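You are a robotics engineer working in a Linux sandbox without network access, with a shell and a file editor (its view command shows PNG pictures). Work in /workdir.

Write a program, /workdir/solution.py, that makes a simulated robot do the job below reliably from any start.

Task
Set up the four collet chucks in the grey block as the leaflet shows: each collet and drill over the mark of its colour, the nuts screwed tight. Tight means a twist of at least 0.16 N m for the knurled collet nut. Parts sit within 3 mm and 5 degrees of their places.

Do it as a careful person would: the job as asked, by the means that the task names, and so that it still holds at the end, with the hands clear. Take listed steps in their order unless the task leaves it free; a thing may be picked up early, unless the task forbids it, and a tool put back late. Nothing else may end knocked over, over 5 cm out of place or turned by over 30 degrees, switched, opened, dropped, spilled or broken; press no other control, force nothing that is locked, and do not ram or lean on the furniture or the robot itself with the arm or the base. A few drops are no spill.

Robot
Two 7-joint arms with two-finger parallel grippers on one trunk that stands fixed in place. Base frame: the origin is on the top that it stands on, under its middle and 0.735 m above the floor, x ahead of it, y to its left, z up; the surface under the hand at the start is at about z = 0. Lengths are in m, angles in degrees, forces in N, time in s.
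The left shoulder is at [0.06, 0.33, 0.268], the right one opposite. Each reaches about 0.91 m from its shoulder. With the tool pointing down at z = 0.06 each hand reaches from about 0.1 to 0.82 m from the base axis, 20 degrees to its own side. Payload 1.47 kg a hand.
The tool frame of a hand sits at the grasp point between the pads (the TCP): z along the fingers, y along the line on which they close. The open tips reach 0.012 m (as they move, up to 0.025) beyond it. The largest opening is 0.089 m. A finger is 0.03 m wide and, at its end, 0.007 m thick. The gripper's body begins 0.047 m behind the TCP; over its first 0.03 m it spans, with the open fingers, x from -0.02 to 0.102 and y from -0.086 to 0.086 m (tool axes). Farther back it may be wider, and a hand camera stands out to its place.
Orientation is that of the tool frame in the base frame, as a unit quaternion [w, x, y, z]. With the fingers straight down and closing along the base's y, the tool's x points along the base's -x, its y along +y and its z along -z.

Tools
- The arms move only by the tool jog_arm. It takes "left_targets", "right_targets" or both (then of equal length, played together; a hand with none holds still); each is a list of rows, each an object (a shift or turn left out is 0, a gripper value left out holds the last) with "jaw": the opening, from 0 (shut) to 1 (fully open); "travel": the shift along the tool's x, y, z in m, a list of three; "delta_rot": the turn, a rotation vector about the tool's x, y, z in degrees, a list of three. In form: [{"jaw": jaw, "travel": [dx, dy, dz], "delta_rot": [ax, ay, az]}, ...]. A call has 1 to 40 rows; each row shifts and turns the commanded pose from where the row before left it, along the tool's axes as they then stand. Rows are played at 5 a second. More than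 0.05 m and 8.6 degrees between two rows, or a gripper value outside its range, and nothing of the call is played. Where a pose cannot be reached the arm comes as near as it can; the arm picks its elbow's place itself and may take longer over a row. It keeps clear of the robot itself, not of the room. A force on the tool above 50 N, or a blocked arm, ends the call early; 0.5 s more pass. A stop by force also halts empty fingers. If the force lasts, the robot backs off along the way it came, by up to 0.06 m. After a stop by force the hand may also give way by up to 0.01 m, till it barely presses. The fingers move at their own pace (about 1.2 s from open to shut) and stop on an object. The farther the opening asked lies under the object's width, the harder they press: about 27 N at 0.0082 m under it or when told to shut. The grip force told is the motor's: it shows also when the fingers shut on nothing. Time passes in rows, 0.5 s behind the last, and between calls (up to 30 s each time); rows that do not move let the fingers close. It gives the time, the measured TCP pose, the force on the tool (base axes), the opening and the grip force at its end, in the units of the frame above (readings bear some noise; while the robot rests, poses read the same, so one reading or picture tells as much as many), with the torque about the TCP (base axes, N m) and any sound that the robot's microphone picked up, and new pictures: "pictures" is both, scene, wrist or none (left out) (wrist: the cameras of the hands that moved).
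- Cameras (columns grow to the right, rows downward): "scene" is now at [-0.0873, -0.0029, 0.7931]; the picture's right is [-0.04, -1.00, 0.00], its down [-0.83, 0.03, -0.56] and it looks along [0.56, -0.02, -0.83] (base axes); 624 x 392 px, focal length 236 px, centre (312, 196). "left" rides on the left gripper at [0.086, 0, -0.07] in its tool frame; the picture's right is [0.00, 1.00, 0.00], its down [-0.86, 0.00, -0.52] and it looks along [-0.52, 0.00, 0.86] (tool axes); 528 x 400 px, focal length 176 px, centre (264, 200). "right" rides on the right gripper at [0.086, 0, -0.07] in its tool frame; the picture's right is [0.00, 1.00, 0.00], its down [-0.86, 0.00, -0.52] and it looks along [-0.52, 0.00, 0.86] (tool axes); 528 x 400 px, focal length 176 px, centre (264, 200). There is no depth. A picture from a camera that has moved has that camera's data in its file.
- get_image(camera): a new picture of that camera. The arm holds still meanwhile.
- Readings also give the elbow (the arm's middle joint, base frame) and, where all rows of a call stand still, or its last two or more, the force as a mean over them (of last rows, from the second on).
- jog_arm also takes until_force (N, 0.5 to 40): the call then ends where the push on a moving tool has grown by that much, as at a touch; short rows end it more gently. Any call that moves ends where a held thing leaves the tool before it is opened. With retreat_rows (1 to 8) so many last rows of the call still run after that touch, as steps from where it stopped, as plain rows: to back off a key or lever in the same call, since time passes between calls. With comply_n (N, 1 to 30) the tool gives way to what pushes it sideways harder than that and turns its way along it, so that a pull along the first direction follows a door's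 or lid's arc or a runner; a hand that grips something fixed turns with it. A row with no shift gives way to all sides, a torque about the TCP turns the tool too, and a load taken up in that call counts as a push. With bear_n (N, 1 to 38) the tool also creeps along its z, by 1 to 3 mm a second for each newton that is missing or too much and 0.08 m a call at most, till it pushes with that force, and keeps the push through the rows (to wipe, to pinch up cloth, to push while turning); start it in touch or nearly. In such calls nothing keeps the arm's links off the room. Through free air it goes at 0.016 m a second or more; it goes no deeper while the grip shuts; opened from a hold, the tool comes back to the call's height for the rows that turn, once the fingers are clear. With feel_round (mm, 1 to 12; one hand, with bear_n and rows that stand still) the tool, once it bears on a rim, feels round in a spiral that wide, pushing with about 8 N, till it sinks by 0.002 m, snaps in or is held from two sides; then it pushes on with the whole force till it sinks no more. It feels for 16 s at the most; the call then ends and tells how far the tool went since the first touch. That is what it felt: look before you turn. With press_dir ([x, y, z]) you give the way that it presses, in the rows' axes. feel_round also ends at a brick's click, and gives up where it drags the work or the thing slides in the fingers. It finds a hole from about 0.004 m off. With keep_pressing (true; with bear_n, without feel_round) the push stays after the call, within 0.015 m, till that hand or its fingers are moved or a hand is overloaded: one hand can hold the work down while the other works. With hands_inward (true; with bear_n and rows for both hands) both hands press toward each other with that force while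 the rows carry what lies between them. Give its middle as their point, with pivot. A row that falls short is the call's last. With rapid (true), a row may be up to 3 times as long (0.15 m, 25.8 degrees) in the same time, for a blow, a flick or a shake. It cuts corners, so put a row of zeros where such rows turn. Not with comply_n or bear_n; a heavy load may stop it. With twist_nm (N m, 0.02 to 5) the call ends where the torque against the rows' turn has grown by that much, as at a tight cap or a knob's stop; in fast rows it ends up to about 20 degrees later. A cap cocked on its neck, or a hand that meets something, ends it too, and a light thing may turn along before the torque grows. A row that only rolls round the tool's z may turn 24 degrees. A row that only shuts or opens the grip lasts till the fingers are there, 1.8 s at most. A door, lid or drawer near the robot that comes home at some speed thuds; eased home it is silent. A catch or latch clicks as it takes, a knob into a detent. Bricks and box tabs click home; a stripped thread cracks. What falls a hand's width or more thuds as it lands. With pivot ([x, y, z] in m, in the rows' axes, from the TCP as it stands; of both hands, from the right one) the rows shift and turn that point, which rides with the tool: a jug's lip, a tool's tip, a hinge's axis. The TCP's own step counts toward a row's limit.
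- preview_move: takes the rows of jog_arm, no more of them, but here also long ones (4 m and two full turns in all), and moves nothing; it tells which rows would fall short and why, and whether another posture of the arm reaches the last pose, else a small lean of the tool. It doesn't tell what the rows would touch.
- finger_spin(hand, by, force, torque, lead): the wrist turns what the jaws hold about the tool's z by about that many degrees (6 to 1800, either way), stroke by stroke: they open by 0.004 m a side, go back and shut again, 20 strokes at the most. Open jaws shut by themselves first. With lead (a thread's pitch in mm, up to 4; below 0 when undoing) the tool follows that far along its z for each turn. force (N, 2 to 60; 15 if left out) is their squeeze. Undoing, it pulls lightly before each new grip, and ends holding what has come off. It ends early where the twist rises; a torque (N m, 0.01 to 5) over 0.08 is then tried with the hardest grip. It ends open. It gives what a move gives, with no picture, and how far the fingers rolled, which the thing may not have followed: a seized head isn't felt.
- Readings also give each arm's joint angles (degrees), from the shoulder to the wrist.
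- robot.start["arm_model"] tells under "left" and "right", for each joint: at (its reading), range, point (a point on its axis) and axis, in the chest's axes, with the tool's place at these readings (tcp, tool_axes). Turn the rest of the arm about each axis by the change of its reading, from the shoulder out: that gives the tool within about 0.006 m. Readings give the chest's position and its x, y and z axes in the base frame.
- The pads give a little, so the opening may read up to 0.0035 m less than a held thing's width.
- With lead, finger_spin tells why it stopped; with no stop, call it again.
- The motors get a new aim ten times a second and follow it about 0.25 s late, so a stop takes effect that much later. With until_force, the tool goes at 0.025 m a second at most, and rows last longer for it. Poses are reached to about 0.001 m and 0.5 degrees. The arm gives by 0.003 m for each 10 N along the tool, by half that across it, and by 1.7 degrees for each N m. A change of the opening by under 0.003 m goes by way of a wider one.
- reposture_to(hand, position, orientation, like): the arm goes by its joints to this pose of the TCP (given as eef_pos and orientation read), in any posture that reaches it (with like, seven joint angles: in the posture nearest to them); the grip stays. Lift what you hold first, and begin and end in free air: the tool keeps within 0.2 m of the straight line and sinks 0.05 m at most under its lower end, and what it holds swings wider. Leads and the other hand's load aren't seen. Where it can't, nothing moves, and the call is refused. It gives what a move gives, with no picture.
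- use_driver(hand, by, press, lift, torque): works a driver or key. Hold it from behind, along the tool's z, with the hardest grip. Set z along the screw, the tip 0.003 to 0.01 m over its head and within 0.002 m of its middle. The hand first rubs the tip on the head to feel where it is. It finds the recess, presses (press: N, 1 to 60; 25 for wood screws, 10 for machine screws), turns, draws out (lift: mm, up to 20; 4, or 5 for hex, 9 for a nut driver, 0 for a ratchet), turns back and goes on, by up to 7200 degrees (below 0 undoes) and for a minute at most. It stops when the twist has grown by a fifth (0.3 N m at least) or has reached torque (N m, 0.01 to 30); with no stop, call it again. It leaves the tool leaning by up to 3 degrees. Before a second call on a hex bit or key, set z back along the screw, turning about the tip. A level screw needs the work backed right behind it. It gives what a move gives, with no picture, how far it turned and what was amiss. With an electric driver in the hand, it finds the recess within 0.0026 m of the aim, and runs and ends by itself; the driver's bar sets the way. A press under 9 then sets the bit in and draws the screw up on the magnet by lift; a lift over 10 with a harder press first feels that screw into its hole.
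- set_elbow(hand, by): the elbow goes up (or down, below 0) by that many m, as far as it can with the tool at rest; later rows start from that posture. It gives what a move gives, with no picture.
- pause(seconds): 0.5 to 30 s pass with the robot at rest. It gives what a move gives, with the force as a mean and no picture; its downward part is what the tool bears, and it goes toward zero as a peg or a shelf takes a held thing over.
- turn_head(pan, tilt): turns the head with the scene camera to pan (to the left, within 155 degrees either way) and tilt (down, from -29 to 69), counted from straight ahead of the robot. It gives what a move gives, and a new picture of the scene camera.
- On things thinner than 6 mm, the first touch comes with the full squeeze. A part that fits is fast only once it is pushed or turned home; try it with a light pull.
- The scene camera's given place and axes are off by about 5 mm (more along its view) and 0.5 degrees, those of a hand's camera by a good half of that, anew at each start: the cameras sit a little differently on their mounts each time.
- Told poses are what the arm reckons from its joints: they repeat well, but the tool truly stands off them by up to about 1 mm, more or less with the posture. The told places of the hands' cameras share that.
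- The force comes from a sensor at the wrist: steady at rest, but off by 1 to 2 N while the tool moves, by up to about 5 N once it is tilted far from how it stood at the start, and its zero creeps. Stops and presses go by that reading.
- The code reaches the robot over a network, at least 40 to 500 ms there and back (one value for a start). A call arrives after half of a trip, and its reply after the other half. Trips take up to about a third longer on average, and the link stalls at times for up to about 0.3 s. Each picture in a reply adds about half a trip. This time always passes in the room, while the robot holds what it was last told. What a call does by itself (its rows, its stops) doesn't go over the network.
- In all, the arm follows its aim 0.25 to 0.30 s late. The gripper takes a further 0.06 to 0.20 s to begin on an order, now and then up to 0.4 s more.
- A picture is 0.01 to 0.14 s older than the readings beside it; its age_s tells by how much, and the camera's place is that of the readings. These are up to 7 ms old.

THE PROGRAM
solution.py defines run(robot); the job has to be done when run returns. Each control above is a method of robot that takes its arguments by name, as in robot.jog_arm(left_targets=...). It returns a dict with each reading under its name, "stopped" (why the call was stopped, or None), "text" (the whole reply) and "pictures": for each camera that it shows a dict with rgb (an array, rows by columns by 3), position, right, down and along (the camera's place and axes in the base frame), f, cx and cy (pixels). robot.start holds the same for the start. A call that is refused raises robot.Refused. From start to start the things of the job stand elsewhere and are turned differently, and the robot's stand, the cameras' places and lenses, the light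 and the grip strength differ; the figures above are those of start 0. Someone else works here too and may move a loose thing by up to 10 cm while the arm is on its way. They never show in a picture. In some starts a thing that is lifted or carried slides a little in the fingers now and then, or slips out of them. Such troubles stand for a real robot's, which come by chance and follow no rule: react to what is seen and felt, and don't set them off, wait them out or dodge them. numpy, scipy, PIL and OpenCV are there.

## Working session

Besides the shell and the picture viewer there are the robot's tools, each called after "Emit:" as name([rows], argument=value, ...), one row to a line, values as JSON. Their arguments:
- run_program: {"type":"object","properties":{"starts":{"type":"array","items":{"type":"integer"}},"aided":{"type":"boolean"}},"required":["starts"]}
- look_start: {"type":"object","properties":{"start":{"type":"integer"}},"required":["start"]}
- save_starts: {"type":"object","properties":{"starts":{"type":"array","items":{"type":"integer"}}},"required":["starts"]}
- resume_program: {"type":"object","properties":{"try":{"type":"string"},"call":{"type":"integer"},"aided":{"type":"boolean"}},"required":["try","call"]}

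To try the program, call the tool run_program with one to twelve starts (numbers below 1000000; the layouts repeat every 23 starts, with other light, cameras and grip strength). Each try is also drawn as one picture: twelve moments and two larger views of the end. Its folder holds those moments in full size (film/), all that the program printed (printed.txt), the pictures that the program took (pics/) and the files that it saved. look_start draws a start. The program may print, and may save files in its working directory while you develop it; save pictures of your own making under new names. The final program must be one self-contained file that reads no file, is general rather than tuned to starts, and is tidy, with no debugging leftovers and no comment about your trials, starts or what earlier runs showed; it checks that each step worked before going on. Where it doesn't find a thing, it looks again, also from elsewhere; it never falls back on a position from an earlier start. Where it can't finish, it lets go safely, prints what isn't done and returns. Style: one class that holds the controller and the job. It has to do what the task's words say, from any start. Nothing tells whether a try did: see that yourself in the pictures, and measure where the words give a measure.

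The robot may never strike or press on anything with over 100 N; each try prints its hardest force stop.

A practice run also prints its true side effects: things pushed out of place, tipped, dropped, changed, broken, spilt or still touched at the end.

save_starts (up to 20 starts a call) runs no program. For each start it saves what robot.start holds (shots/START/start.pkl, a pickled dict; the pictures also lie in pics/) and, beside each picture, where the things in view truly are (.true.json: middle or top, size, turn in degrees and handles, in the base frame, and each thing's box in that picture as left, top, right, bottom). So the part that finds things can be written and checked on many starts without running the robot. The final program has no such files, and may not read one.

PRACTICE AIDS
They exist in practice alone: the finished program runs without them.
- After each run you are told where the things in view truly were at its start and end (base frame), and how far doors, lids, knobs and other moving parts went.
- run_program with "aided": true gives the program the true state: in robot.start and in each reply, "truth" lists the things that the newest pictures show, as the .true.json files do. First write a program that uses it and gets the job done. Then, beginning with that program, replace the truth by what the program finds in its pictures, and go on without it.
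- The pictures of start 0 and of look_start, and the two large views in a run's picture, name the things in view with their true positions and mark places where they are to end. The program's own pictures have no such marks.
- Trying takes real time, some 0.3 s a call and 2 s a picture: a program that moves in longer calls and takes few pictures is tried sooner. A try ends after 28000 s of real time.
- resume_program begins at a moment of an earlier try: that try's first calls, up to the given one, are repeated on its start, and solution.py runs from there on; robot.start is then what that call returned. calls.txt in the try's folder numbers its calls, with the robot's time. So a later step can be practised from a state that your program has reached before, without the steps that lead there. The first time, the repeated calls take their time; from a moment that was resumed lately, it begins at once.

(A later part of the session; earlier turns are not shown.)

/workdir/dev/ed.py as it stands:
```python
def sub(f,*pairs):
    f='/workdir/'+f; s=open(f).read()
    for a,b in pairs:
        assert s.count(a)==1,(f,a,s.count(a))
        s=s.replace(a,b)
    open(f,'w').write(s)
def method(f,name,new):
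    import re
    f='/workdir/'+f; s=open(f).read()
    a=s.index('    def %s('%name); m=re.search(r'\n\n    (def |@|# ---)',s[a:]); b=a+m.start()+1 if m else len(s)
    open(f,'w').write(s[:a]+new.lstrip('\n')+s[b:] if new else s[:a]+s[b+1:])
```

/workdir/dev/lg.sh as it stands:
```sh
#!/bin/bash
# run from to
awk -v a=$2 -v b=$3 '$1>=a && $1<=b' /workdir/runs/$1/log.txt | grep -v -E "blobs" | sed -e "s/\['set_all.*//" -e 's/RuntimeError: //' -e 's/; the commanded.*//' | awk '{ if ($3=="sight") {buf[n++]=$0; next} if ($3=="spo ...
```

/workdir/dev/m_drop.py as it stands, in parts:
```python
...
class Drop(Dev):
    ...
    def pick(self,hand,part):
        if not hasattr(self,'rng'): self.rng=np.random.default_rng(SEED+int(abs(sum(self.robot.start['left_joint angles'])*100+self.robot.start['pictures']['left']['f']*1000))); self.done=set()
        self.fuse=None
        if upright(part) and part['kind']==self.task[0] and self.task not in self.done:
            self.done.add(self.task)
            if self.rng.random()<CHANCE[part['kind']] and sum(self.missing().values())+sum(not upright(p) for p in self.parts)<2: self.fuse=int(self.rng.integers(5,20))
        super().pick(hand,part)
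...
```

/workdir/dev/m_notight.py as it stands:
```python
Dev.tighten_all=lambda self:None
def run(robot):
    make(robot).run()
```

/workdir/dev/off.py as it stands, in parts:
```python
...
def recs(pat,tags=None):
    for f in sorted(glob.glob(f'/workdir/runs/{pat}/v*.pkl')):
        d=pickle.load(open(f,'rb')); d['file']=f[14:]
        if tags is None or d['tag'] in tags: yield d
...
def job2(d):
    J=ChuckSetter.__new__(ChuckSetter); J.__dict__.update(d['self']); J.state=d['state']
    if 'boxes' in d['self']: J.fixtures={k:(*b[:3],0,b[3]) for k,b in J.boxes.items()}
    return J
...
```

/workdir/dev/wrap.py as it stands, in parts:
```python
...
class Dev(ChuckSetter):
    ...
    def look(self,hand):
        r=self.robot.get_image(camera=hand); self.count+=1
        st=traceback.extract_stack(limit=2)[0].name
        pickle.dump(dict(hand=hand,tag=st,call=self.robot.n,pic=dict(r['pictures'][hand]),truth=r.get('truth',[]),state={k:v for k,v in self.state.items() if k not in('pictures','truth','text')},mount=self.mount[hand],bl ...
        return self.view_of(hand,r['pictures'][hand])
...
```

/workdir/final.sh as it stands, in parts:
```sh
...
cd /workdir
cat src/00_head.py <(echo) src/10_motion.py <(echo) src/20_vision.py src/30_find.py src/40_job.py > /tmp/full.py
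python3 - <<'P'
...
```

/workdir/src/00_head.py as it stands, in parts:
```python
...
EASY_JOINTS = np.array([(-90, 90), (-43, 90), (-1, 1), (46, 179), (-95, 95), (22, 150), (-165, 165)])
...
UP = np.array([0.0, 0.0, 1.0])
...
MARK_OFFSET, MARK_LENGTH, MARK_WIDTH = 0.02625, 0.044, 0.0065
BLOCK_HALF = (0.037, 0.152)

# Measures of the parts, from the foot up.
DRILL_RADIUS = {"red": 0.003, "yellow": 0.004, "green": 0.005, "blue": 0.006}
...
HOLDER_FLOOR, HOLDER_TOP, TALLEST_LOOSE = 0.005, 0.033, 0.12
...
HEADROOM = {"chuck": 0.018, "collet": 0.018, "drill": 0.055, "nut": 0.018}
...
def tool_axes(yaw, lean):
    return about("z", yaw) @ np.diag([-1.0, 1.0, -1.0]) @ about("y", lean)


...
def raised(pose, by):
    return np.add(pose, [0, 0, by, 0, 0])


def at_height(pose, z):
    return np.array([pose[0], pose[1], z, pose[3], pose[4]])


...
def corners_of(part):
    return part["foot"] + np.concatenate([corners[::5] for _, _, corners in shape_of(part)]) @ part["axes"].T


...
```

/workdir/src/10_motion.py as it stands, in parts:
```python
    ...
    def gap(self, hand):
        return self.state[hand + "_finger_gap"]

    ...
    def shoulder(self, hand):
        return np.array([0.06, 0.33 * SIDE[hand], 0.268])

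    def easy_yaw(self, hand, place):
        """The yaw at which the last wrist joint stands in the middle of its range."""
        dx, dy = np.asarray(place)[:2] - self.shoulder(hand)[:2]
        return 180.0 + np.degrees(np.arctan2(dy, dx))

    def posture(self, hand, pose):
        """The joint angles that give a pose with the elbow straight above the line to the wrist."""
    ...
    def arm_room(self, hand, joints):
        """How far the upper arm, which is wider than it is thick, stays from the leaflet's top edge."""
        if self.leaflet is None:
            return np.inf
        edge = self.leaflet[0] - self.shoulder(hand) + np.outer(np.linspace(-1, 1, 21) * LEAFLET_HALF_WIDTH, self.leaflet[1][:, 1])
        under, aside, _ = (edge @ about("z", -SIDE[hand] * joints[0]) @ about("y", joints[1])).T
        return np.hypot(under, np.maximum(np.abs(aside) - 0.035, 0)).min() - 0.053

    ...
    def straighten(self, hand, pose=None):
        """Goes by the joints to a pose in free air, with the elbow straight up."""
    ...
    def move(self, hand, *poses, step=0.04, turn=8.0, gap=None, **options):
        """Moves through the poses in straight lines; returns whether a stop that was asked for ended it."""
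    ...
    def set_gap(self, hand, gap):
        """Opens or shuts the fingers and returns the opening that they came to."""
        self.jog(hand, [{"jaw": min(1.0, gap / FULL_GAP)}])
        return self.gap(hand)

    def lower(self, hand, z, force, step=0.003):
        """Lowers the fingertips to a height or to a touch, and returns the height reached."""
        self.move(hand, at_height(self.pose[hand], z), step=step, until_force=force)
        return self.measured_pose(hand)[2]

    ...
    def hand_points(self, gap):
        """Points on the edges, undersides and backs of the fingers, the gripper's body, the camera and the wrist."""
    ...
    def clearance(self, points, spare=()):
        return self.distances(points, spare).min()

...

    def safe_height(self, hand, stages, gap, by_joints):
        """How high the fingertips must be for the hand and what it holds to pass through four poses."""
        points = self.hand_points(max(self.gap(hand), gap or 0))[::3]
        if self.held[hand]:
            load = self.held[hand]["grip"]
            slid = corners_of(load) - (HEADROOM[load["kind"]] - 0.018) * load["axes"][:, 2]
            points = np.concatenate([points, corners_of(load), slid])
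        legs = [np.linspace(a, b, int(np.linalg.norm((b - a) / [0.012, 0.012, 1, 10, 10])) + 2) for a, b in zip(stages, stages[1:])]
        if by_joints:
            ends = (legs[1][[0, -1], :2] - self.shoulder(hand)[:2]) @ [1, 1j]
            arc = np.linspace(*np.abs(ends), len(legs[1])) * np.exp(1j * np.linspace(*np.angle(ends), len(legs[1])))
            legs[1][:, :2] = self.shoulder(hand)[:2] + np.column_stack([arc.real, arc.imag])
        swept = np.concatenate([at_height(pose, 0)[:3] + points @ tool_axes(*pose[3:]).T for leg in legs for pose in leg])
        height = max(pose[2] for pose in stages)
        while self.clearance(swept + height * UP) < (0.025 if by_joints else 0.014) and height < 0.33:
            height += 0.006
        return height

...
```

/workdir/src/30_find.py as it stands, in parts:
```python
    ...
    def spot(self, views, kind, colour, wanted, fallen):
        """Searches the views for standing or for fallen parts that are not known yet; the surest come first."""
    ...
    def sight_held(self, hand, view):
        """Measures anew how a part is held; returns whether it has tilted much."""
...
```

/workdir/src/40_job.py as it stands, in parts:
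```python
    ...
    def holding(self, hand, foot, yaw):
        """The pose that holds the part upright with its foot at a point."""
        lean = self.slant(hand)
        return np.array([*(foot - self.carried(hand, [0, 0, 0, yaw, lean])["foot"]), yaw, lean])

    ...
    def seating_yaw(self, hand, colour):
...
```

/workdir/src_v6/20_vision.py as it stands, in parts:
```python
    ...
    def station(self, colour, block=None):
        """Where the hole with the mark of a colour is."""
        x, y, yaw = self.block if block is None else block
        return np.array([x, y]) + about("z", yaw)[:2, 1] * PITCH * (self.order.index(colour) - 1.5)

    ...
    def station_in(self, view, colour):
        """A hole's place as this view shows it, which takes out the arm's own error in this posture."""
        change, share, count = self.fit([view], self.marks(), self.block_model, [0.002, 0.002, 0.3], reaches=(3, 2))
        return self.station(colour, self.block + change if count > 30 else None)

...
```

```bash
cd /workdir; cat > /tmp/e.py <<'E'
exec(open('dev/ed.py').read())
F='src/30_find.py'; G='src/40_job.py'; H='src/00_head.py'; M='src/10_motion.py'
method(M,'safe_height','''
    def way_across(self, hand, start, goal, gap=None, by_joints=False):
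        """Four poses from above a start to above a goal, just high enough for the hand and its load to pass.

        A lean that raises the camera is given up and taken up on the spot.
        """
        points = self.hand_points(max(self.gap(hand), gap or 0))[::3]
        if self.held[hand]:
            load = self.held[hand]["grip"]
            slid = corners_of(load) - (HEADROOM[load["kind"]] - min(HEADROOM.values())) * load["axes"][:, 2]
            points = np.concatenate([points, corners_of(load), slid])
        stages = [start, np.append(start[:4], min(start[4], 0)), np.append(goal[:4], min(goal[4], 0)), goal]
        legs = [np.linspace(a, b, int(np.linalg.norm((b - a) / [0.012, 0.012, 1, 10, 10])) + 2)
                for a, b in zip(stages, stages[1:])]
        if by_joints:
            ends = (legs[1][[0, -1], :2] - self.shoulder(hand)[:2]) @ [1, 1j]
            arc = np.linspace(*np.abs(ends), len(legs[1])) * np.exp(1j * np.linspace(*np.angle(ends), len(legs[1])))
            legs[1][:, :2] = self.shoulder(hand)[:2] + np.column_stack([arc.real, arc.imag])
        swept = np.concatenate([at_height(pose, 0)[:3] + points @ tool_axes(*pose[3:]).T
                                for leg in legs for pose in leg])
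        height = max(start[2], goal[2])
        while self.clearance(swept + height * UP) < (0.025 if by_joints else 0.014) and height < 0.33:
            height += 0.006
        return [at_height(pose, height) for pose in stages]
''')
method(M,'travel','''
    def travel(self, hand, goal, gap=None, via=()):
        """Goes up, across and down to a pose; a load may be taken by way of other poses."""
        start, goal, part = self.pose[hand], np.asarray(goal, float), self.held[hand]
        far, route, step = np.linalg.norm((goal - start)[:2]) > 0.05, [start], 0.025 if part else 0.04
        for pose in via:
            route += self.way_across(hand, route[-1], pose)
        up, leaving, arriving, over = self.way_across(hand, route[-1], goal, gap, by_joints=far and not part)
        if part or not far:
            route = [pose for before, pose in zip(route, route[1:]) if any(pose != before)]
            self.move(hand, *route, up, leaving, arriving, step=step)
        elif np.abs(leaving - start).max() > 0.001:
            self.move(hand, up, leaving)
        if far and (not part or abs(self.state[hand + "_joint angles"][2]) > 15):
            self.straighten(hand, arriving)
        if goal[4] > 0:
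            self.move(hand, over)
        if gap and abs(gap - self.gap(hand)) > 0.003:
            self.set_gap(hand, gap)
        if over[2] > max(goal[2], TALLEST_LOOSE) + 0.001:
            self.move(hand, at_height(goal, max(goal[2], TALLEST_LOOSE)), step=step)
        if self.pose[hand][2] > goal[2] + 0.001 and self.lower(hand, goal[2], 6, step=0.005) > goal[2] + 0.004:
            raise RuntimeError("the %s hand met something on its way down" % hand)
''')
method(G,'line_up','''
    def lane_to(self, hand, goal):
        """Poses that take a load low over the open table before the block, instead of over the work."""
        (x, y, z), lane = self.pose[hand][:3], self.block[0] + LANE_OFFSET
        corner = max(x, lane), self.block[1] + np.clip(y - self.block[1], -LANE_HALF_LENGTH, LANE_HALF_LENGTH)
        poses = [np.array([*place, z, *goal[3:]]) for place in np.linspace(corner, (lane, goal[1]), 9)]
        poses = list(itertools.takewhile(lambda pose: self.reaches(hand, pose, margin=0.02), poses))
        return poses[:1] * bool(x < lane) + poses[-1:]

    def line_up(self, hand, colour, entry):
        """Brings the held part over a station; returns the hand's yaw and the station's place as seen from there."""
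        height = entry + HEADROOM[self.held[hand]["kind"]]
        for again in range(3):
            goal = self.holding(hand, [*self.station(colour), height], self.seating_yaw(hand, colour))
            self.travel(hand, goal, via=() if again else self.lane_to(hand, goal))
            view = self.look(hand)
            if not self.sight_held(hand, view):
                break
        return goal[3], self.station_in(view, colour)
''')
method(M,'reaches','''
    def reaches(self, hand, pose, margin=0.006):
        """Whether the arm takes a pose with ease, clear of the leaflet and with its elbow not behind the robot."""
        joints = self.posture(hand, pose)
        return (all(EASY_JOINTS[:, 0] < joints) and all(joints < EASY_JOINTS[:, 1])
                and self.arm_room(hand, joints) > margin and abs(pose[3] - self.easy_yaw(hand, pose)) < 145)
''')
sub(H,('''BLOCK_HALF = (0.037, 0.152)
''','''BLOCK_HALF = (0.037, 0.152)
LANE_OFFSET, LANE_HALF_LENGTH = 0.08, 0.21
'''))
E
python3 /tmp/e.py; cat > /tmp/a.py <<'E'
exec(open('dev/off.py').read())
# routes on recorded picks
for run in ('032_start1018','032_start1015','024_start7','023_start15','023_start9','024_start14'):
  prev=None
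  for d in recs(run,['come_round','insert']):
    if d['tag']=='come_round': prev=d; continue
    if prev is None: continue
    J=job2(d); h=d['hand']; goal=J.pose[h].copy(); 
    if not J.held[h] or J.held[h].get('stood at') is None: prev=None; continue
    if J.held[h]['kind']=='drill': goal[2]+=0.037
    J.pose[h]=raised(prev['self']['pose'][h],0.04); prev=None
    t=time.time(); via=J.lane_to(h,goal); r=[J.pose[h]]
    for p in [*via,goal]: r+=J.way_across(h,r[-1],p)
    print(run[4:],h[0],J.held[h]['kind'][:4],*[(p*[1000,1000,1000,1,1])[:4].round().astype(int) for p in r[::4]],round(min(J.arm_room(h,J.posture(h,p)) for p in r[:-3])*1000),round(time.time()-t,1))
E
python3 /tmp/a.py | awk 'NR%2==0'
```

```text
start1018 r chuc [ 445 -287  105  180] [ 490 -171  111  192] [490  77 111 192] [410  77 130 192] 132 0.1
start1018 r chuc [ 402 -358  105  210] [ 490 -171  111  171] [490 -74 111 171] [411 -74 130 171] 125 0.0
start1018 l coll [420 441  58 170] [490 249  70 180] [490  77  70 180] [410  77 128 180] 40 0.1
start1018 l dril [298 427 100 200] [490 249 142 180] [490   2 142 180] [410   2 215 180] 35 0.2
start1018 l dril [290 390 100 170] [490 249 142 180] [490 152 142 180] [409 152 216 180] 35 0.1
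start1018 l nut [428 244  49 210] [490 244  49 180] [490 152  49 180] [409 152 206 180] 43 0.1
start1018 r nut [506 -34  49 120] [490   2  49 180] [410   2 193 180] 94 0.1
start1015 r chuc [ 444 -179  105  170] [ 491 -171  159  216] [491 151 159 216] [412 151 159 216] 96 0.2
start1015 r chuc [ 429 -261  105  230] [ 491 -171  111  140] [491   1 111 140] [411   1 129 140] 111 0.1
start1015 r chuc [ 508 -275  105  220] [491 -74 111 160] [411 -74 130 160] 112 0.1
start1015 l coll [510 325  58 170] [491   1  58 180] [411   1 128 180] 104 0.1
start1015 l coll [440 270  58 170] [491 249  58 180] [491 151  58 180] [411 151 128 180] 114 0.1
start1015 l dril [364 441 100 140] [491 249 220 180] [491   1 220 180] [411   1 220 180] 84 0.5
start1015 l dril [369 403 100 170] [491 249 142 180] [491 151 142 180] [412 151 216 180] 88 0.2
start1015 l nut [555 106  49 170] [491  76  49 180] [411  76 200 180] 62 0.0
start1015 r nut [550 -97  49 190] [491 -74  61 180] [411 -74 188 180] 79 0.1
start7 r chuc [ 433 -406  105  150] [ 490 -270  111  226] [490 -97 111 226] [410 -97 130 226] 108 0.1
start7 l coll [540  95  58 170] [ 496 -139   58  180] [ 410 -172  128  180] 22 0.1
start7 l coll [433 233  58 170] [490 150  58 180] [490  53  58 180] [409  53 128 180] 31 0.1
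start7 l dril [373 264 100 130] [490 150 142 180] [490 -97 142 180] [410 -97 215 180] 21 0.2
start7 r nut [467 -84  49 180] [490 -84  79 180] [490 -97  79 180] [410 -97 194 180] 97 0.1
start15 r chuc [ 364 -305  105  160] [ 489 -271  129  216] [489  52 129 216] [410  52 130 216] 128 0.2
start15 r chuc [ 334 -382  105  230] [ 489 -271  111  151] [489 -99 111 151] [410 -99 129 151] 121 0.1
start15 l coll [562 120  58 170] [ 489 -173   58  180] [ 409 -173  128  180] 100 0.1
start15 l coll [539 204  58 170] [489  52  58 180] [409  52 128 180] 153 0.1
start15 l nut [480 132  49 170] [489 132  49 180] [489  52  49 180] [409  52 206 180] 120 0.1
start9 r chuc [ 451 -371  105  150] [ 490 -270  111  230] [490 -98 129 230] [410 -98 130 230] 98 0.2
start9 l coll [566 155  58 170] [ 490 -172   58  180] [ 411 -172  128  180] 32 0.1
start9 l coll [497 333  58 170] [490 -22  70 180] [411 -22 128 180] 43 0.2
start9 l dril [357 194 100 120] [490 150 142 180] [ 490 -172  142  180] [ 410 -172  215  180] 39 0.2
start9 l dril [353 156 100 170] [490 150 142 180] [490 -22 142 180] [410 -22 216 180] 52 0.2
start9 r nut [542 -68  49 110] [490 -97  49 180] [410 -97 194 180] 87 0.1
start14 r chuc [ 448 -246  105  180] [ 490 -170  111  195] [490  78 111 195] [410  78 129 195] 115 0.1
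start14 r chuc [ 476 -326  105  160] [ 490 -170  111  223] [490 -72 111 223] [411 -72 130 223] 122 0.1
start14 l coll [441 392  58 170] [490 250  70 180] [490   3  70 180] [410   3 128 180] 121 0.1
start14 l dril [352 329 100 140] [490 250 142 180] [490 -72 142 180] [410 -72 216 180] 106 0.2
start14 l dril [361 291 100 170] [490 250 142 180] [490  78 142 180] [411  78 216 180] 109 0.2
start14 l nut [510  78  49 240] [490 153  49 180] [410 153 205 180] 109 0.1
```

```bash
cd /workdir; cat > /tmp/e.py <<'E'
exec(open('dev/ed.py').read())
sub('src/40_job.py',('bool(x < lane)','bool(x < lane - 0.025)'))
sub('dev/m_drop.py',('integers(5,20)','integers(3,28)'))
E
python3 /tmp/e.py; ./build.sh dev/m_notight.py
```

```text
(no output)
```

Emit:
run_program(starts=[1012,1013,1015,1017,1018,1021], aided=true)

```text
start 1012: the program ran to its end; ended at 796 s after 377 calls; force stops 0; side effects: none; picture: runs/039_start1012/film.png
truly, at the start (base frame, m): collet chuck middle [0.496, -0.284, 0.048], turned -176.0 degrees; six millimetre collet middle [0.476, 0.22, 0.018], turned 105.0 degrees; six millimetre drill middle [0.377, 0.282, 0.05], turned 116.0 degrees; collet chuck middle [0.462, -0.207, 0.048], turned 134.0 degrees; eight millimetre collet middle [0.539, 0.255, 0.018], turned 128.0 degrees; eight millimetre drill middle [0.343, 0.351, 0.053], turned 116.0 degrees; collet chuck middle [0.422, -0.316, 0.048], turned -146.0 degrees; ten millimetre collet middle [0.537, 0.426, 0.018], turned 56.0 degrees; ten millimetre drill middle [0.394, 0.248, 0.056], turned 116.0 degrees; collet chuck middle [0.389, -0.24, 0.048], turned 79.0 degrees; twelve millimetre collet middle [0.536, 0.309, 0.018], turned 114.0 degrees; twelve millimetre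 drill middle [0.36, 0.317, 0.059], turned 116.0 degrees; knurled collet nut middle [0.538, -0.102, 0.012], turned 16.0 degrees; knurled collet nut middle [0.482, -0.032, 0.012], turned 26.0 degrees; knurled collet nut middle [0.543, 0.04, 0.012], turned -29.0 degrees; knurled collet nut middle [0.556, 0.148, 0.012], turned 22.0 degrees
truly, at the end (base frame, m): collet chuck middle [0.41, 0.002, 0.049], turned -90.0 degrees; six millimetre collet middle [0.409, -0.073, 0.088], turned 114.0 degrees; six millimetre drill middle [0.409, -0.073, 0.115], turned 136.0 degrees; collet chuck middle [0.41, 0.153, 0.049], turned 91.0 degrees; eight millimetre collet middle [0.409, 0.003, 0.088], turned 162.0 degrees; eight millimetre drill middle [0.409, 0.003, 0.118], turned 136.0 degrees; collet chuck middle [0.41, -0.073, 0.049], turned -90.0 degrees; ten millimetre collet middle [0.41, 0.078, 0.088], turned 69.0 degrees; ten millimetre drill middle [0.41, 0.078, 0.121], turned 136.0 degrees; collet chuck middle [0.41, 0.077, 0.049], turned 89.0 degrees; twelve millimetre collet middle [0.409, 0.153, 0.088], turned 127.0 degrees; twelve millimetre drill middle [0.409, 0.153, 0.124], turned 127.0 degrees; knurled collet nut middle [0.41, -0.073, 0.098], turned 6.0 degrees; knurled collet nut middle [0.41, 0.002, 0.098], turned 16.0 degrees; knurled collet nut middle [0.41, 0.077, 0.098], turned -99.0 degrees; knurled collet nut middle [0.41, 0.153, 0.098], turned 39.0 degrees
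The nut for the blue mark: stopped in row 4 (left hand): the held thing left the tool; the commanded pose is now the measured one
The nut for the blue mark: it is no longer where it was seen
Not done: the nut at the red mark is not tight; the nut at the yellow mark is not tight; the nut at the green mark is not tight; the nut at the blue mark is not tight.

start 1013: the program ran to its end; ended at 1755 s after 757 calls; force stops 0; side effects: none; picture: runs/039_start1013/film.png
truly, at the start (base frame, m): collet chuck middle [0.493, -0.28, 0.048], turned 127.0 degrees; six millimetre collet middle [0.56, 0.243, 0.018], turned 80.0 degrees; six millimetre drill middle [0.341, 0.365, 0.05], turned 106.0 degrees; collet chuck middle [0.539, -0.21, 0.048], turned 77.0 degrees; eight millimetre collet middle [0.469, 0.41, 0.018], turned 91.0 degrees; eight millimetre drill middle [0.32, 0.438, 0.053], turned 106.0 degrees; collet chuck middle [0.426, -0.236, 0.048], turned 157.0 degrees; ten millimetre collet middle [0.546, 0.303, 0.018], turned 107.0 degrees; ten millimetre drill middle [0.351, 0.329, 0.056], turned 106.0 degrees; collet chuck middle [0.472, -0.166, 0.048], turned 22.0 degrees; twelve millimetre collet middle [0.37, 0.207, 0.018], turned 71.0 degrees; twelve millimetre drill middle [0.33, 0.402, 0.059], turned 106.0 degrees; knurled collet nut middle [0.484, -0.076, 0.012], turned 13.0 degrees; knurled collet nut middle [0.467, 0.012, 0.012], turned 23.0 degrees; knurled collet nut middle [0.549, 0.048, 0.012], turned -16.0 degrees; knurled collet nut middle [0.532, 0.121, 0.012], turned 34.0 degrees
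truly, at the end (base frame, m): collet chuck middle [0.41, -0.073, 0.049], turned 90.0 degrees; six millimetre collet middle [0.41, -0.073, 0.088], turned 70.0 degrees; six millimetre drill middle [0.41, -0.073, 0.115], turned 116.0 degrees; collet chuck middle [0.41, 0.078, 0.049], turned 90.0 degrees; eight millimetre collet middle [0.41, 0.003, 0.088], turned 106.0 degrees; eight millimetre drill middle [0.409, 0.003, 0.118], turned 136.0 degrees; collet chuck middle [0.41, 0.003, 0.049], turned 90.0 degrees; ten millimetre collet middle [0.409, 0.077, 0.088], turned 153.0 degrees; ten millimetre drill middle [0.409, 0.077, 0.121], turned 137.0 degrees; collet chuck middle [0.41, 0.152, 0.049], turned 91.0 degrees; twelve millimetre collet middle [0.409, 0.152, 0.088], turned -82.0 degrees; twelve millimetre drill middle [0.409, 0.152, 0.124], turned 135.0 degrees; knurled collet nut middle [0.41, -0.073, 0.098], turned -7.0 degrees; knurled collet nut middle [0.41, 0.003, 0.098], turned 23.0 degrees; knurled collet nut middle [0.41, 0.078, 0.098], turned -125.0 degrees; knurled collet nut middle [0.41, 0.152, 0.098], turned 114.0 degrees
The chuck for the yellow mark: stopped in row 1 (right hand): the held thing left the tool; the commanded pose is now the measured one
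The chuck for the red mark: it was not found
The chuck for the red mark: it was not found
The collet for the green mark: it is no longer where it was seen
The chuck for the red mark: it is no longer where it was seen
The chuck for the red mark: there is no room to set it in
The chuck for the red mark: there is no room to set it in
The chuck for the red mark: there is no room to set it in
The chuck for the red mark: there is no room to set it in
The chuck for the red mark: there is no room to set it in
Not done: the nut at the red mark is not tight; the nut at the yellow mark is not tight; the nut at the green mark is not tight; the nut at the blue mark is not tight.

start 1015: the program ran to its end; ended at 2065 s after 867 calls; force stops 0; side effects: none; picture: runs/039_start1015/film.png
truly, at the start (base frame, m): collet chuck middle [0.507, -0.275, 0.048], turned 150.0 degrees; six millimetre collet middle [0.563, 0.285, 0.018], turned 82.0 degrees; six millimetre drill middle [0.373, 0.365, 0.05], turned 97.0 degrees; collet chuck middle [0.522, -0.192, 0.048], turned 100.0 degrees; eight millimetre collet middle [0.51, 0.325, 0.018], turned 86.0 degrees; eight millimetre drill middle [0.364, 0.44, 0.053], turned 97.0 degrees; collet chuck middle [0.428, -0.26, 0.048], turned 180.0 degrees; ten millimetre collet middle [0.468, 0.342, 0.018], turned 92.0 degrees; ten millimetre drill middle [0.378, 0.327, 0.056], turned 97.0 degrees; collet chuck middle [0.443, -0.178, 0.048], turned 45.0 degrees; twelve millimetre collet middle [0.44, 0.27, 0.018], turned 63.0 degrees; twelve millimetre drill middle [0.368, 0.403, 0.059], turned 97.0 degrees; knurled collet nut middle [0.549, -0.096, 0.012], turned -32.0 degrees; knurled collet nut middle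 [0.541, -0.005, 0.012], turned 8.0 degrees; knurled collet nut middle [0.471, 0.158, 0.012], turned 5.0 degrees; knurled collet nut middle [0.555, 0.106, 0.012], turned -39.0 degrees
truly, at the end (base frame, m): collet chuck middle [0.41, 0.002, 0.049], turned 89.0 degrees; six millimetre collet middle [0.563, 0.285, 0.018], turned 82.0 degrees; six millimetre drill middle [0.373, 0.365, 0.05], turned 98.0 degrees; collet chuck middle [0.518, -0.021, 0.043], turned 108.0 degrees; eight millimetre collet middle [0.41, 0.002, 0.088], turned 98.0 degrees; eight millimetre drill middle [0.409, 0.002, 0.118], turned 135.0 degrees; collet chuck middle [0.41, 0.078, 0.049], turned 91.0 degrees; ten millimetre drill middle [0.409, 0.077, 0.121], turned 137.0 degrees; collet chuck middle [0.41, 0.153, 0.049], turned 89.0 degrees; twelve millimetre drill middle [0.409, 0.152, 0.124], turned 137.0 degrees; knurled collet nut middle [0.552, -0.095, 0.012], turned -32.0 degrees; knurled collet nut middle [0.41, 0.002, 0.098], turned 16.0 degrees; knurled collet nut middle [0.41, 0.153, 0.098], turned 5.0 degrees; knurled collet nut middle [0.41, 0.078, 0.098], turned -65.0 degrees; drill block middle [0.371, 0.384, 0.016], turned 98.0 degrees; chuck board middle [0.475, -0.226, 0.017], turned 80.0 degrees
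The chuck for the green mark: stopped in row 8 (right hand): the held thing left the tool; the commanded pose is now the measured one
The chuck for the red mark: it was not found
The chuck for the red mark: it was not found
The nut for the green mark: stopped in row 12 (left hand): the held thing left the tool; the commanded pose is now the measured one
The nut for the green mark: there is no room to take it
The nut for the green mark: the fingers did not get round it
The nut for the green mark: there is no room to take it
The chuck for the red mark: there is no room to set it in
The chuck for the red mark: there is no room to set it in
The chuck for the red mark: there is no room to set it in
The chuck for the red mark: there is no room to set it in
The chuck for the red mark: there is no room to set it in
Not done: the chuck at the red mark is not set; the collet at the red mark is not set; the drill at the red mark is not set; the nut at the red mark is not set; the nut at the red mark is not tight; the nut at the yellow mark is not tight; the nut at the green mark is not tight; the nut at the blue mark is not tight.

start 1017: the program ran to its end; ended at 646 s after 386 calls; force stops 0; side effects: none; picture: runs/039_start1017/film.png
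truly, at the start (base frame, m): collet chuck middle [0.5, -0.249, 0.048], turned -177.0 degrees; six millimetre collet middle [0.557, 0.207, 0.018], turned 110.0 degrees; six millimetre drill middle [0.345, 0.374, 0.05], turned 61.0 degrees; collet chuck middle [0.468, -0.172, 0.048], turned 133.0 degrees; eight millimetre collet middle [0.472, 0.377, 0.018], turned 70.0 degrees; eight millimetre drill middle [0.382, 0.441, 0.053], turned 61.0 degrees; collet chuck middle [0.427, -0.28, 0.048], turned -147.0 degrees; ten millimetre collet middle [0.522, 0.383, 0.018], turned 89.0 degrees; ten millimetre drill middle [0.327, 0.341, 0.056], turned 61.0 degrees; collet chuck middle [0.394, -0.203, 0.048], turned 78.0 degrees; twelve millimetre collet middle [0.381, 0.218, 0.018], turned 76.0 degrees; twelve millimetre drill middle [0.363, 0.407, 0.059], turned 61.0 degrees; knurled collet nut middle [0.553, -0.093, 0.012], turned -4.0 degrees; knurled collet nut middle [0.487, -0.057, 0.012], turned 9.0 degrees; knurled collet nut middle [0.546, 0.008, 0.012], turned 13.0 degrees; knurled collet nut middle [0.478, 0.207, 0.012], turned -12.0 degrees
truly, at the end (base frame, m): collet chuck middle [0.41, 0.003, 0.049], turned -90.0 degrees; six millimetre collet middle [0.409, -0.072, 0.088], turned 119.0 degrees; six millimetre drill middle [0.409, -0.072, 0.115], turned 45.0 degrees; collet chuck middle [0.41, 0.153, 0.049], turned 91.0 degrees; eight millimetre collet middle [0.41, 0.003, 0.088], turned 79.0 degrees; eight millimetre drill middle [0.41, 0.003, 0.118], turned 42.0 degrees; collet chuck middle [0.41, -0.072, 0.049], turned -91.0 degrees; ten millimetre collet middle [0.41, 0.078, 0.088], turned 102.0 degrees; ten millimetre drill middle [0.41, 0.078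, 0.121], turned 71.0 degrees; collet chuck middle [0.41, 0.078, 0.049], turned 90.0 degrees; twelve millimetre collet middle [0.409, 0.153, 0.088], turned -16.0 degrees; twelve millimetre drill middle [0.409, 0.153, 0.124], turned 71.0 degrees; knurled collet nut middle [0.41, -0.072, 0.098], turned 66.0 degrees; knurled collet nut middle [0.41, 0.003, 0.098], turned 0.0 degrees; knurled collet nut middle [0.41, 0.078, 0.098], turned -57.0 degrees; knurled collet nut middle [0.41, 0.153, 0.098], turned -2.0 degrees
The nut for the green mark: the fingers did not get round it
Not done: the nut at the red mark is not tight; the nut at the yellow mark is not tight; the nut at the green mark is not tight; the nut at the blue mark is not tight.

start 1018: the program ran to its end; ended at 680 s after 387 calls; force stops 0; side effects: none; picture: runs/039_start1018/film.png
truly, at the start (base frame, m): collet chuck middle [0.402, -0.358, 0.048], turned 128.0 degrees; six millimetre collet middle [0.569, 0.262, 0.018], turned 114.0 degrees; six millimetre drill middle [0.282, 0.352, 0.05], turned 78.0 degrees; collet chuck middle [0.446, -0.287, 0.048], turned 78.0 degrees; eight millimetre collet middle [0.488, 0.389, 0.018], turned 107.0 degrees; eight millimetre drill middle [0.297, 0.427, 0.053], turned 78.0 degrees; collet chuck middle [0.334, -0.316, 0.048], turned 158.0 degrees; ten millimetre collet middle [0.419, 0.44, 0.018], turned 119.0 degrees; ten millimetre drill middle [0.274, 0.315, 0.056], turned 78.0 degrees; collet chuck middle [0.378, -0.245, 0.048], turned 23.0 degrees; twelve millimetre collet middle [0.468, 0.336, 0.018], turned 108.0 degrees; twelve millimetre drill middle [0.29, 0.389, 0.059], turned 78.0 degrees; knurled collet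 nut middle [0.526, -0.114, 0.012], turned 18.0 degrees; knurled collet nut middle [0.505, -0.033, 0.012], turned 14.0 degrees; knurled collet nut middle [0.549, 0.092, 0.012], turned 10.0 degrees; knurled collet nut middle [0.427, 0.243, 0.012], turned -8.0 degrees
truly, at the end (base frame, m): collet chuck middle [0.41, -0.072, 0.049], turned 91.0 degrees; six millimetre collet middle [0.41, -0.072, 0.088], turned -123.0 degrees; six millimetre drill middle [0.409, -0.072, 0.115], turned 118.0 degrees; collet chuck middle [0.41, 0.078, 0.049], turned 89.0 degrees; eight millimetre collet middle [0.409, 0.003, 0.088], turned 133.0 degrees; eight millimetre drill middle [0.409, 0.003, 0.118], turned 58.0 degrees; collet chuck middle [0.41, 0.003, 0.049], turned 89.0 degrees; ten millimetre collet middle [0.41, 0.078, 0.088], turned 134.0 degrees; ten millimetre drill middle [0.41, 0.078, 0.121], turned 119.0 degrees; collet chuck middle [0.41, 0.152, 0.049], turned 90.0 degrees; twelve millimetre collet middle [0.409, 0.152, 0.088], turned 118.0 degrees; twelve millimetre drill middle [0.409, 0.152, 0.124], turned 83.0 degrees; knurled collet nut middle [0.41, -0.072, 0.098], turned 8.0 degrees; knurled collet nut middle [0.41, 0.003, 0.098], turned 74.0 degrees; knurled collet nut middle [0.41, 0.078, 0.098], turned -64.0 degrees; knurled collet nut middle [0.41, 0.152, 0.098], turned -39.0 degrees
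The collet for the red mark: stopped in row 2 (left hand): the held thing left the tool; the commanded pose is now the measured one
The collet for the red mark: stopped in row 1 (left hand): the held thing left the tool; the commanded pose is now the measured one
Not done: the nut at the red mark is not tight; the nut at the yellow mark is not tight; the nut at the green mark is not tight; the nut at the blue mark is not tight.

start 1021: the program ran to its end; ended at 702 s after 367 calls; force stops 0; side effects: none; picture: runs/039_start1021/film.png
truly, at the start (base frame, m): collet chuck middle [0.45, -0.371, 0.048], turned -169.0 degrees; six millimetre collet middle [0.566, 0.156, 0.018], turned 66.0 degrees; six millimetre drill middle [0.357, 0.194, 0.05], turned 84.0 degrees; collet chuck middle [0.408, -0.298, 0.048], turned 141.0 degrees; eight millimetre collet middle [0.432, 0.324, 0.018], turned 100.0 degrees; eight millimetre drill middle [0.365, 0.27, 0.053], turned 84.0 degrees; collet chuck middle [0.382, -0.411, 0.048], turned -139.0 degrees; ten millimetre collet middle [0.498, 0.334, 0.018], turned 110.0 degrees; ten millimetre drill middle [0.353, 0.157, 0.056], turned 84.0 degrees; collet chuck middle [0.339, -0.339, 0.048], turned 86.0 degrees; twelve millimetre collet middle [0.512, 0.11, 0.018], turned 54.0 degrees; twelve millimetre drill middle [0.361, 0.232, 0.059], turned 84.0 degrees; knurled collet nut middle [0.536, -0.172, 0.012], turned -20.0 degrees; knurled collet nut middle [0.467, -0.157, 0.012], turned -11.0 degrees; knurled collet nut middle [0.532, -0.076, 0.012], turned -28.0 degrees; knurled collet nut middle [0.512, 0.012, 0.012], turned -8.0 degrees
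truly, at the end (base frame, m): collet chuck middle [0.41, -0.098, 0.049], turned -89.0 degrees; six millimetre collet middle [0.41, -0.173, 0.088], turned 72.0 degrees; six millimetre drill middle [0.41, -0.173, 0.115], turned 143.0 degrees; collet chuck middle [0.41, 0.053, 0.049], turned 90.0 degrees; eight millimetre collet middle [0.41, -0.097, 0.088], turned 106.0 degrees; eight millimetre drill middle [0.41, -0.097, 0.118], turned 143.0 degrees; collet chuck middle [0.41, -0.173, 0.049], turned -90.0 degrees; ten millimetre collet middle [0.409, -0.023, 0.088], turned 120.0 degrees; ten millimetre drill middle [0.409, -0.023, 0.121], turned 103.0 degrees; collet chuck middle [0.41, -0.023, 0.049], turned 90.0 degrees; twelve millimetre collet middle [0.41, 0.052, 0.088], turned 65.0 degrees; twelve millimetre drill middle [0.41, 0.052, 0.124], turned 95.0 degrees; knurled collet nut middle [0.41, -0.173, 0.098], turned -29.0 degrees; knurled collet nut middle [0.41, -0.098, 0.098], turned -14.0 degrees; knurled collet nut middle [0.41, -0.023, 0.098], turned -39.0 degrees; knurled collet nut middle [0.41, 0.053, 0.098], turned 52.0 degrees
The collet for the red mark: it is no longer where it was seen
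Not done: the nut at the red mark is not tight; the nut at the yellow mark is not tight; the nut at the green mark is not tight; the nut at the blue mark is not tight.
```

```bash
cd /workdir; dev/lg.sh 039_start1015 75 330 200 | grep -v -E "sight (nut|collet|drill)" | head -50; echo; dev/lg.sh 039_start1013 90 330 200 | grep -v -E "sight (nut|collet|drill)" | head -40
```

```text
  76  131.6 held chuck [1.68, 0.26, -0.0, -0.19, -0.0, 0.25] 0.91
  78  139.0 lowered chuck blue [0.0, 0.0] 0 7.09 [0.2, 0.2, -2.3]
  80  141.8 == bring chuck green v026
  84  148.4 sight chuck None [0.2, 0.2, -0.0] 0.9 175.0 1.0 err [0.4, -1.4, -0.2] tilt 0 yaw 100.0
  86  151.5 sight chuck None [-0.2, -0.2, -0.0] 0.86 221.0 1.0 err [0.2, -1.6, -0.2] tilt 0 yaw 100.0
  88  155.2 picked chuck right [522.0, -194.0, 65.0, 200.0, 0.0] slant 0.12 30.7 [17.0, 9.4, -0.6, 122.8, 0.1, 47.7, -3.6]
  89  155.2    > jog_arm stopped in row 8 (right hand): the held thing left the tool
  89  157.6 TROUBLE stopped in row 8 (right hand): the held thing left the tool
  91  160.8 == recovered v028
 101  171.3 spot chuck None [(0.76, 128), (0.74, 124), (0.68, 123), (0.66, 121), (0.53, 88), (0.52, 86)]
 101  171.3 stock 28.61 {('chuck', None): 1} []
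 105  207.2 leaflet 11.5
 115  223.5 spot chuck None [(0.69, 80), (0.67, 78), (0.37, 29), (0.36, 29), (0.32, 30), (0.3, 28)]
 115  223.5 stock 28.48 {} [('chuck', None, [478.0, -150.0, 20.0], [-0.11, 0.99, -0.01])]
 115  223.5 == bring chuck green v036
 120  261.2 sight chuck None [0.3, 0.0, 0.0] 0.86 165.0 1.0 err [0.3, -1.5, -0.2] tilt 0 yaw 180.0
 122  264.3 sight chuck None [0.2, 0.1, -0.0] 0.88 225.0 1.0 err [0.5, -1.4, -0.3] tilt 0 yaw 180.0
 124  267.9 picked chuck right [428.0, -262.0, 65.0, 230.0, 0.0] slant -0.13 31.2 [10.8, -9.7, -0.2, 145.1, -0.3, 44.6, -39.1]
 127  276.2 held chuck [-0.3, 0.63, 0.01, 0.29, -0.0, 0.22] 0.93
 130  283.2 held chuck [-0.47, 1.04, 0.01, 1.37, -0.09, -0.04] 0.76
 130  283.2 lowered chuck green [0.0, 0.0] 0 10.74 [-0.3, -0.3, -2.6]
 134  287.6 held chuck [-0.36, 1.38, 0.0, 0.04, -0.0, 0.08] 0.84
 134  287.6 lowered chuck green [0.0, 0.0] -2 10.24 [-0.3, 0.9, -3.3]
 138  292.2 held chuck [-0.23, 0.94, 0.0, 3.92, -0.0, 0.11] 0.78
 138  292.2 lowered chuck green [0.0, 0.0] 2 11.24 [-0.3, -0.4, -2.4]
 141  297.3 lowered chuck green [0.0, 0.0] -4 5.94 [-0.3, -0.4, -2.5]
 143  299.9 == bring chuck yellow v042
 147  307.5 sight chuck None [0.4, -0.1, 0.0] 0.92 178.0 1.0 err [1.1, -1.0, -0.2] tilt 0 yaw 150.0
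 150  311.5 sight chuck None [-0.1, 0.0, -0.0] 0.82 208.0 1.0 err [1.1, -1.0, -0.2] tilt 0 yaw 150.0
 152  315.4 picked chuck right [507.0, -276.0, 65.0, 220.0, 0.0] slant 0.05 30.7 [13.9, 4.0, -7.1, 129.7, 1.0, 46.4, -33.8]
 155  321.3 held chuck [-0.65, 0.57, -0.0, -2.92, -0.0, 0.23] 0.9
 157  328.7 lowered chuck yellow [0.0, 0.0] 0 6.26 [0.3, 0.4, -2.7]
 159  331.3 == bring chuck red v045
 165  347.0 drag [473.25, -102.51, 38.22, 105000.0, 0.0] 44.22 [-0.9, -0.2, 3.2]
 166  349.8 drag [466.01, -75.46, 38.22, 105000.0, 0.0] 44.22 [-0.2, -0.5, 3.2]
 167  351.4 dragged True chuck [473.0, -103.0, 20.0] [[460.0, 400.0, 230.0, 180.0, 0.0], [466.0, -75.0, 78.0, 105.0, 0.0]]
 177  365.8 spot chuck None [(0.41, 19), (0.4, 28), (0.34, 22), (0.3, 41), (0.3, 39), (0.29, 39)]
 177  365.8 stock 9.23 {('chuck', None): 1} []
 181  382.8 leaflet 11.5
 191  396.3 spot chuck None [(0.35, 32), (0.32, 29), (0.3, 56), (0.3, 55), (0.29, 54), (0.29, 51)]
 191  396.3 stock 26.37 {('chuck', None): 1} []
 199  435.2 spot chuck None [(0.35, 32), (0.34, 28), (0.32, 29), (0.31, 29), (0.3, 56), (0.3, 55)]
 199  435.2 stock 25.62 {('chuck', None): 1} []
 212  480.5 spot chuck None [(0.41, 43), (0.35, 32), (0.34, 55), (0.34, 49), (0.32, 30), (0.3, 56)]
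 212  480.5 stock 33.99 {('chuck', None): 1} []
 220  519.3 spot chuck None [(0.41, 43), (0.35, 32), (0.32, 53), (0.32, 47), (0.32, 30), (0.3, 56)]
 220  519.3 stock 34.74 {('chuck', None): 1} []
 228  559.9 spot chuck None [(0.41, 43), (0.35, 32), (0.32, 53), (0.32, 47), (0.32, 30), (0.3, 56)]
 228  559.9 stock 41.24 {('chuck', None): 1} []
 228  559.9 TROUBLE it was not found 

  91  153.8 held chuck [-0.3, 0.71, -0.0, 0.48, 0.0, 0.22] 0.86
  93  160.9 lowered chuck green [0.0, 0.0] 0 6.21 [-0.5, 0.0, -2.5]
  95  163.6 == bring chuck yellow v029
  99  168.8 sight chuck None [0.0, -0.2, 0.0] 0.92 176.0 1.0 err [0.5, -0.4, -0.2] tilt 0 yaw 157.0
 101  171.8 sight chuck None [-0.0, -0.2, 0.1] 0.91 231.0 1.0 err [0.4, -0.5, -0.1] tilt 0 yaw 157.0
 103  175.2 picked chuck right [426.0, -236.0, 65.0, 220.0, 0.0] slant 0.15 7.9 [14.2, -8.9, 0.1, 144.2, -0.1, 44.6, -25.6]
 104  175.2    > jog_arm stopped in row 1 (right hand): the held thing left the tool
 104  176.2 TROUBLE stopped in row 1 (right hand): the held thing left the tool
 106  179.2 == recovered v031
 116  190.4 spot chuck None [(0.39, 46), (0.36, 56), (0.35, 57), (0.34, 68), (0.34, 42), (0.29, 25)]
 116  190.4 stock 28.99 {('chuck', None): 2} []
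 120  224.9 leaflet 11.329999923706055
 130  239.5 spot chuck None [(0.84, 145), (0.81, 149), (0.8, 148), (0.8, 138), (0.51, 87), (0.5, 84)]
 130  239.5 stock 45.18 {('chuck', None): 1} []
 130  239.5 == bring chuck yellow v039
 135  276.8 sight chuck None [-0.0, 0.0, 0.0] 0.92 177.0 1.0 err [0.6, -0.6, -0.1] tilt 0 yaw 150.0
 137  279.7 sight chuck None [0.1, -0.0, 0.1] 0.91 233.0 1.0 err [0.7, -0.6, -0.0] tilt 0 yaw 150.0
 139  283.1 picked chuck right [427.0, -236.0, 65.0, 220.0, 0.0] slant 0.02 31.2 [14.4, -9.0, 0.0, 144.3, 0.1, 44.7, -25.5]
 142  289.8 held chuck [-0.23, 0.33, -0.01, -0.24, 0.0, -0.17] 0.91
 144  296.9 lowered chuck yellow [0.0, 0.0] 0 5.96 [0.1, 0.3, -2.5]
 156  310.1 spot chuck None [(0.42, 52), (0.4, 48), (0.37, 72), (0.37, 55), (0.36, 54), (0.36, 48)]
 156  310.1 stock 28.64 {('chuck', None): 1} []
 160  343.6 leaflet 11.279999732971191
 170  357.6 spot chuck None [(0.42, 51), (0.38, 56), (0.38, 28), (0.37, 55), (0.32, 64), (0.32, 40)]
 170  357.6 stock 26.67 {('chuck', None): 1} []
 178  391.9 spot chuck None [(0.42, 51), (0.38, 47), (0.37, 56), (0.37, 55), (0.33, 65), (0.31, 62)]
 178  391.9 stock 25.07 {('chuck', None): 1} []
 191  437.0 spot chuck None [(0.42, 51), (0.41, 50), (0.38, 47), (0.38, 44), (0.37, 56), (0.37, 55)]
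 191  437.0 stock 33.87 {('chuck', None): 1} []
 199  475.8 spot chuck None [(0.42, 51), (0.38, 47), (0.37, 56), (0.37, 55), (0.35, 82), (0.35, 53)]
 199  475.8 stock 36.59 {('chuck', None): 1} []
 207  515.7 spot chuck None [(0.42, 51), (0.4, 71), (0.38, 47), (0.37, 56), (0.37, 55), (0.35, 82)]
 207  515.7 stock 42.98 {('chuck', None): 1} []
 207  515.7 TROUBLE it was not found 
 208  547.2 == recovered v066
 221  561.9 spot chuck None [(0.42, 64), (0.4, 49), (0.35, 43), (0.3, 48), (0.27, 24), (0.26, 49)]
 221  561.9 stock 27.28 {('chuck', None): 1} []
 225  594.3 leaflet 11.289999961853027
 235  608.9 spot chuck None [(0.41, 69), (0.38, 46), (0.38, 28), (0.35, 53), (0.34, 67), (0.32, 64)]
 235  608.9 stock 26.45 {('chuck', None): 1} []
```

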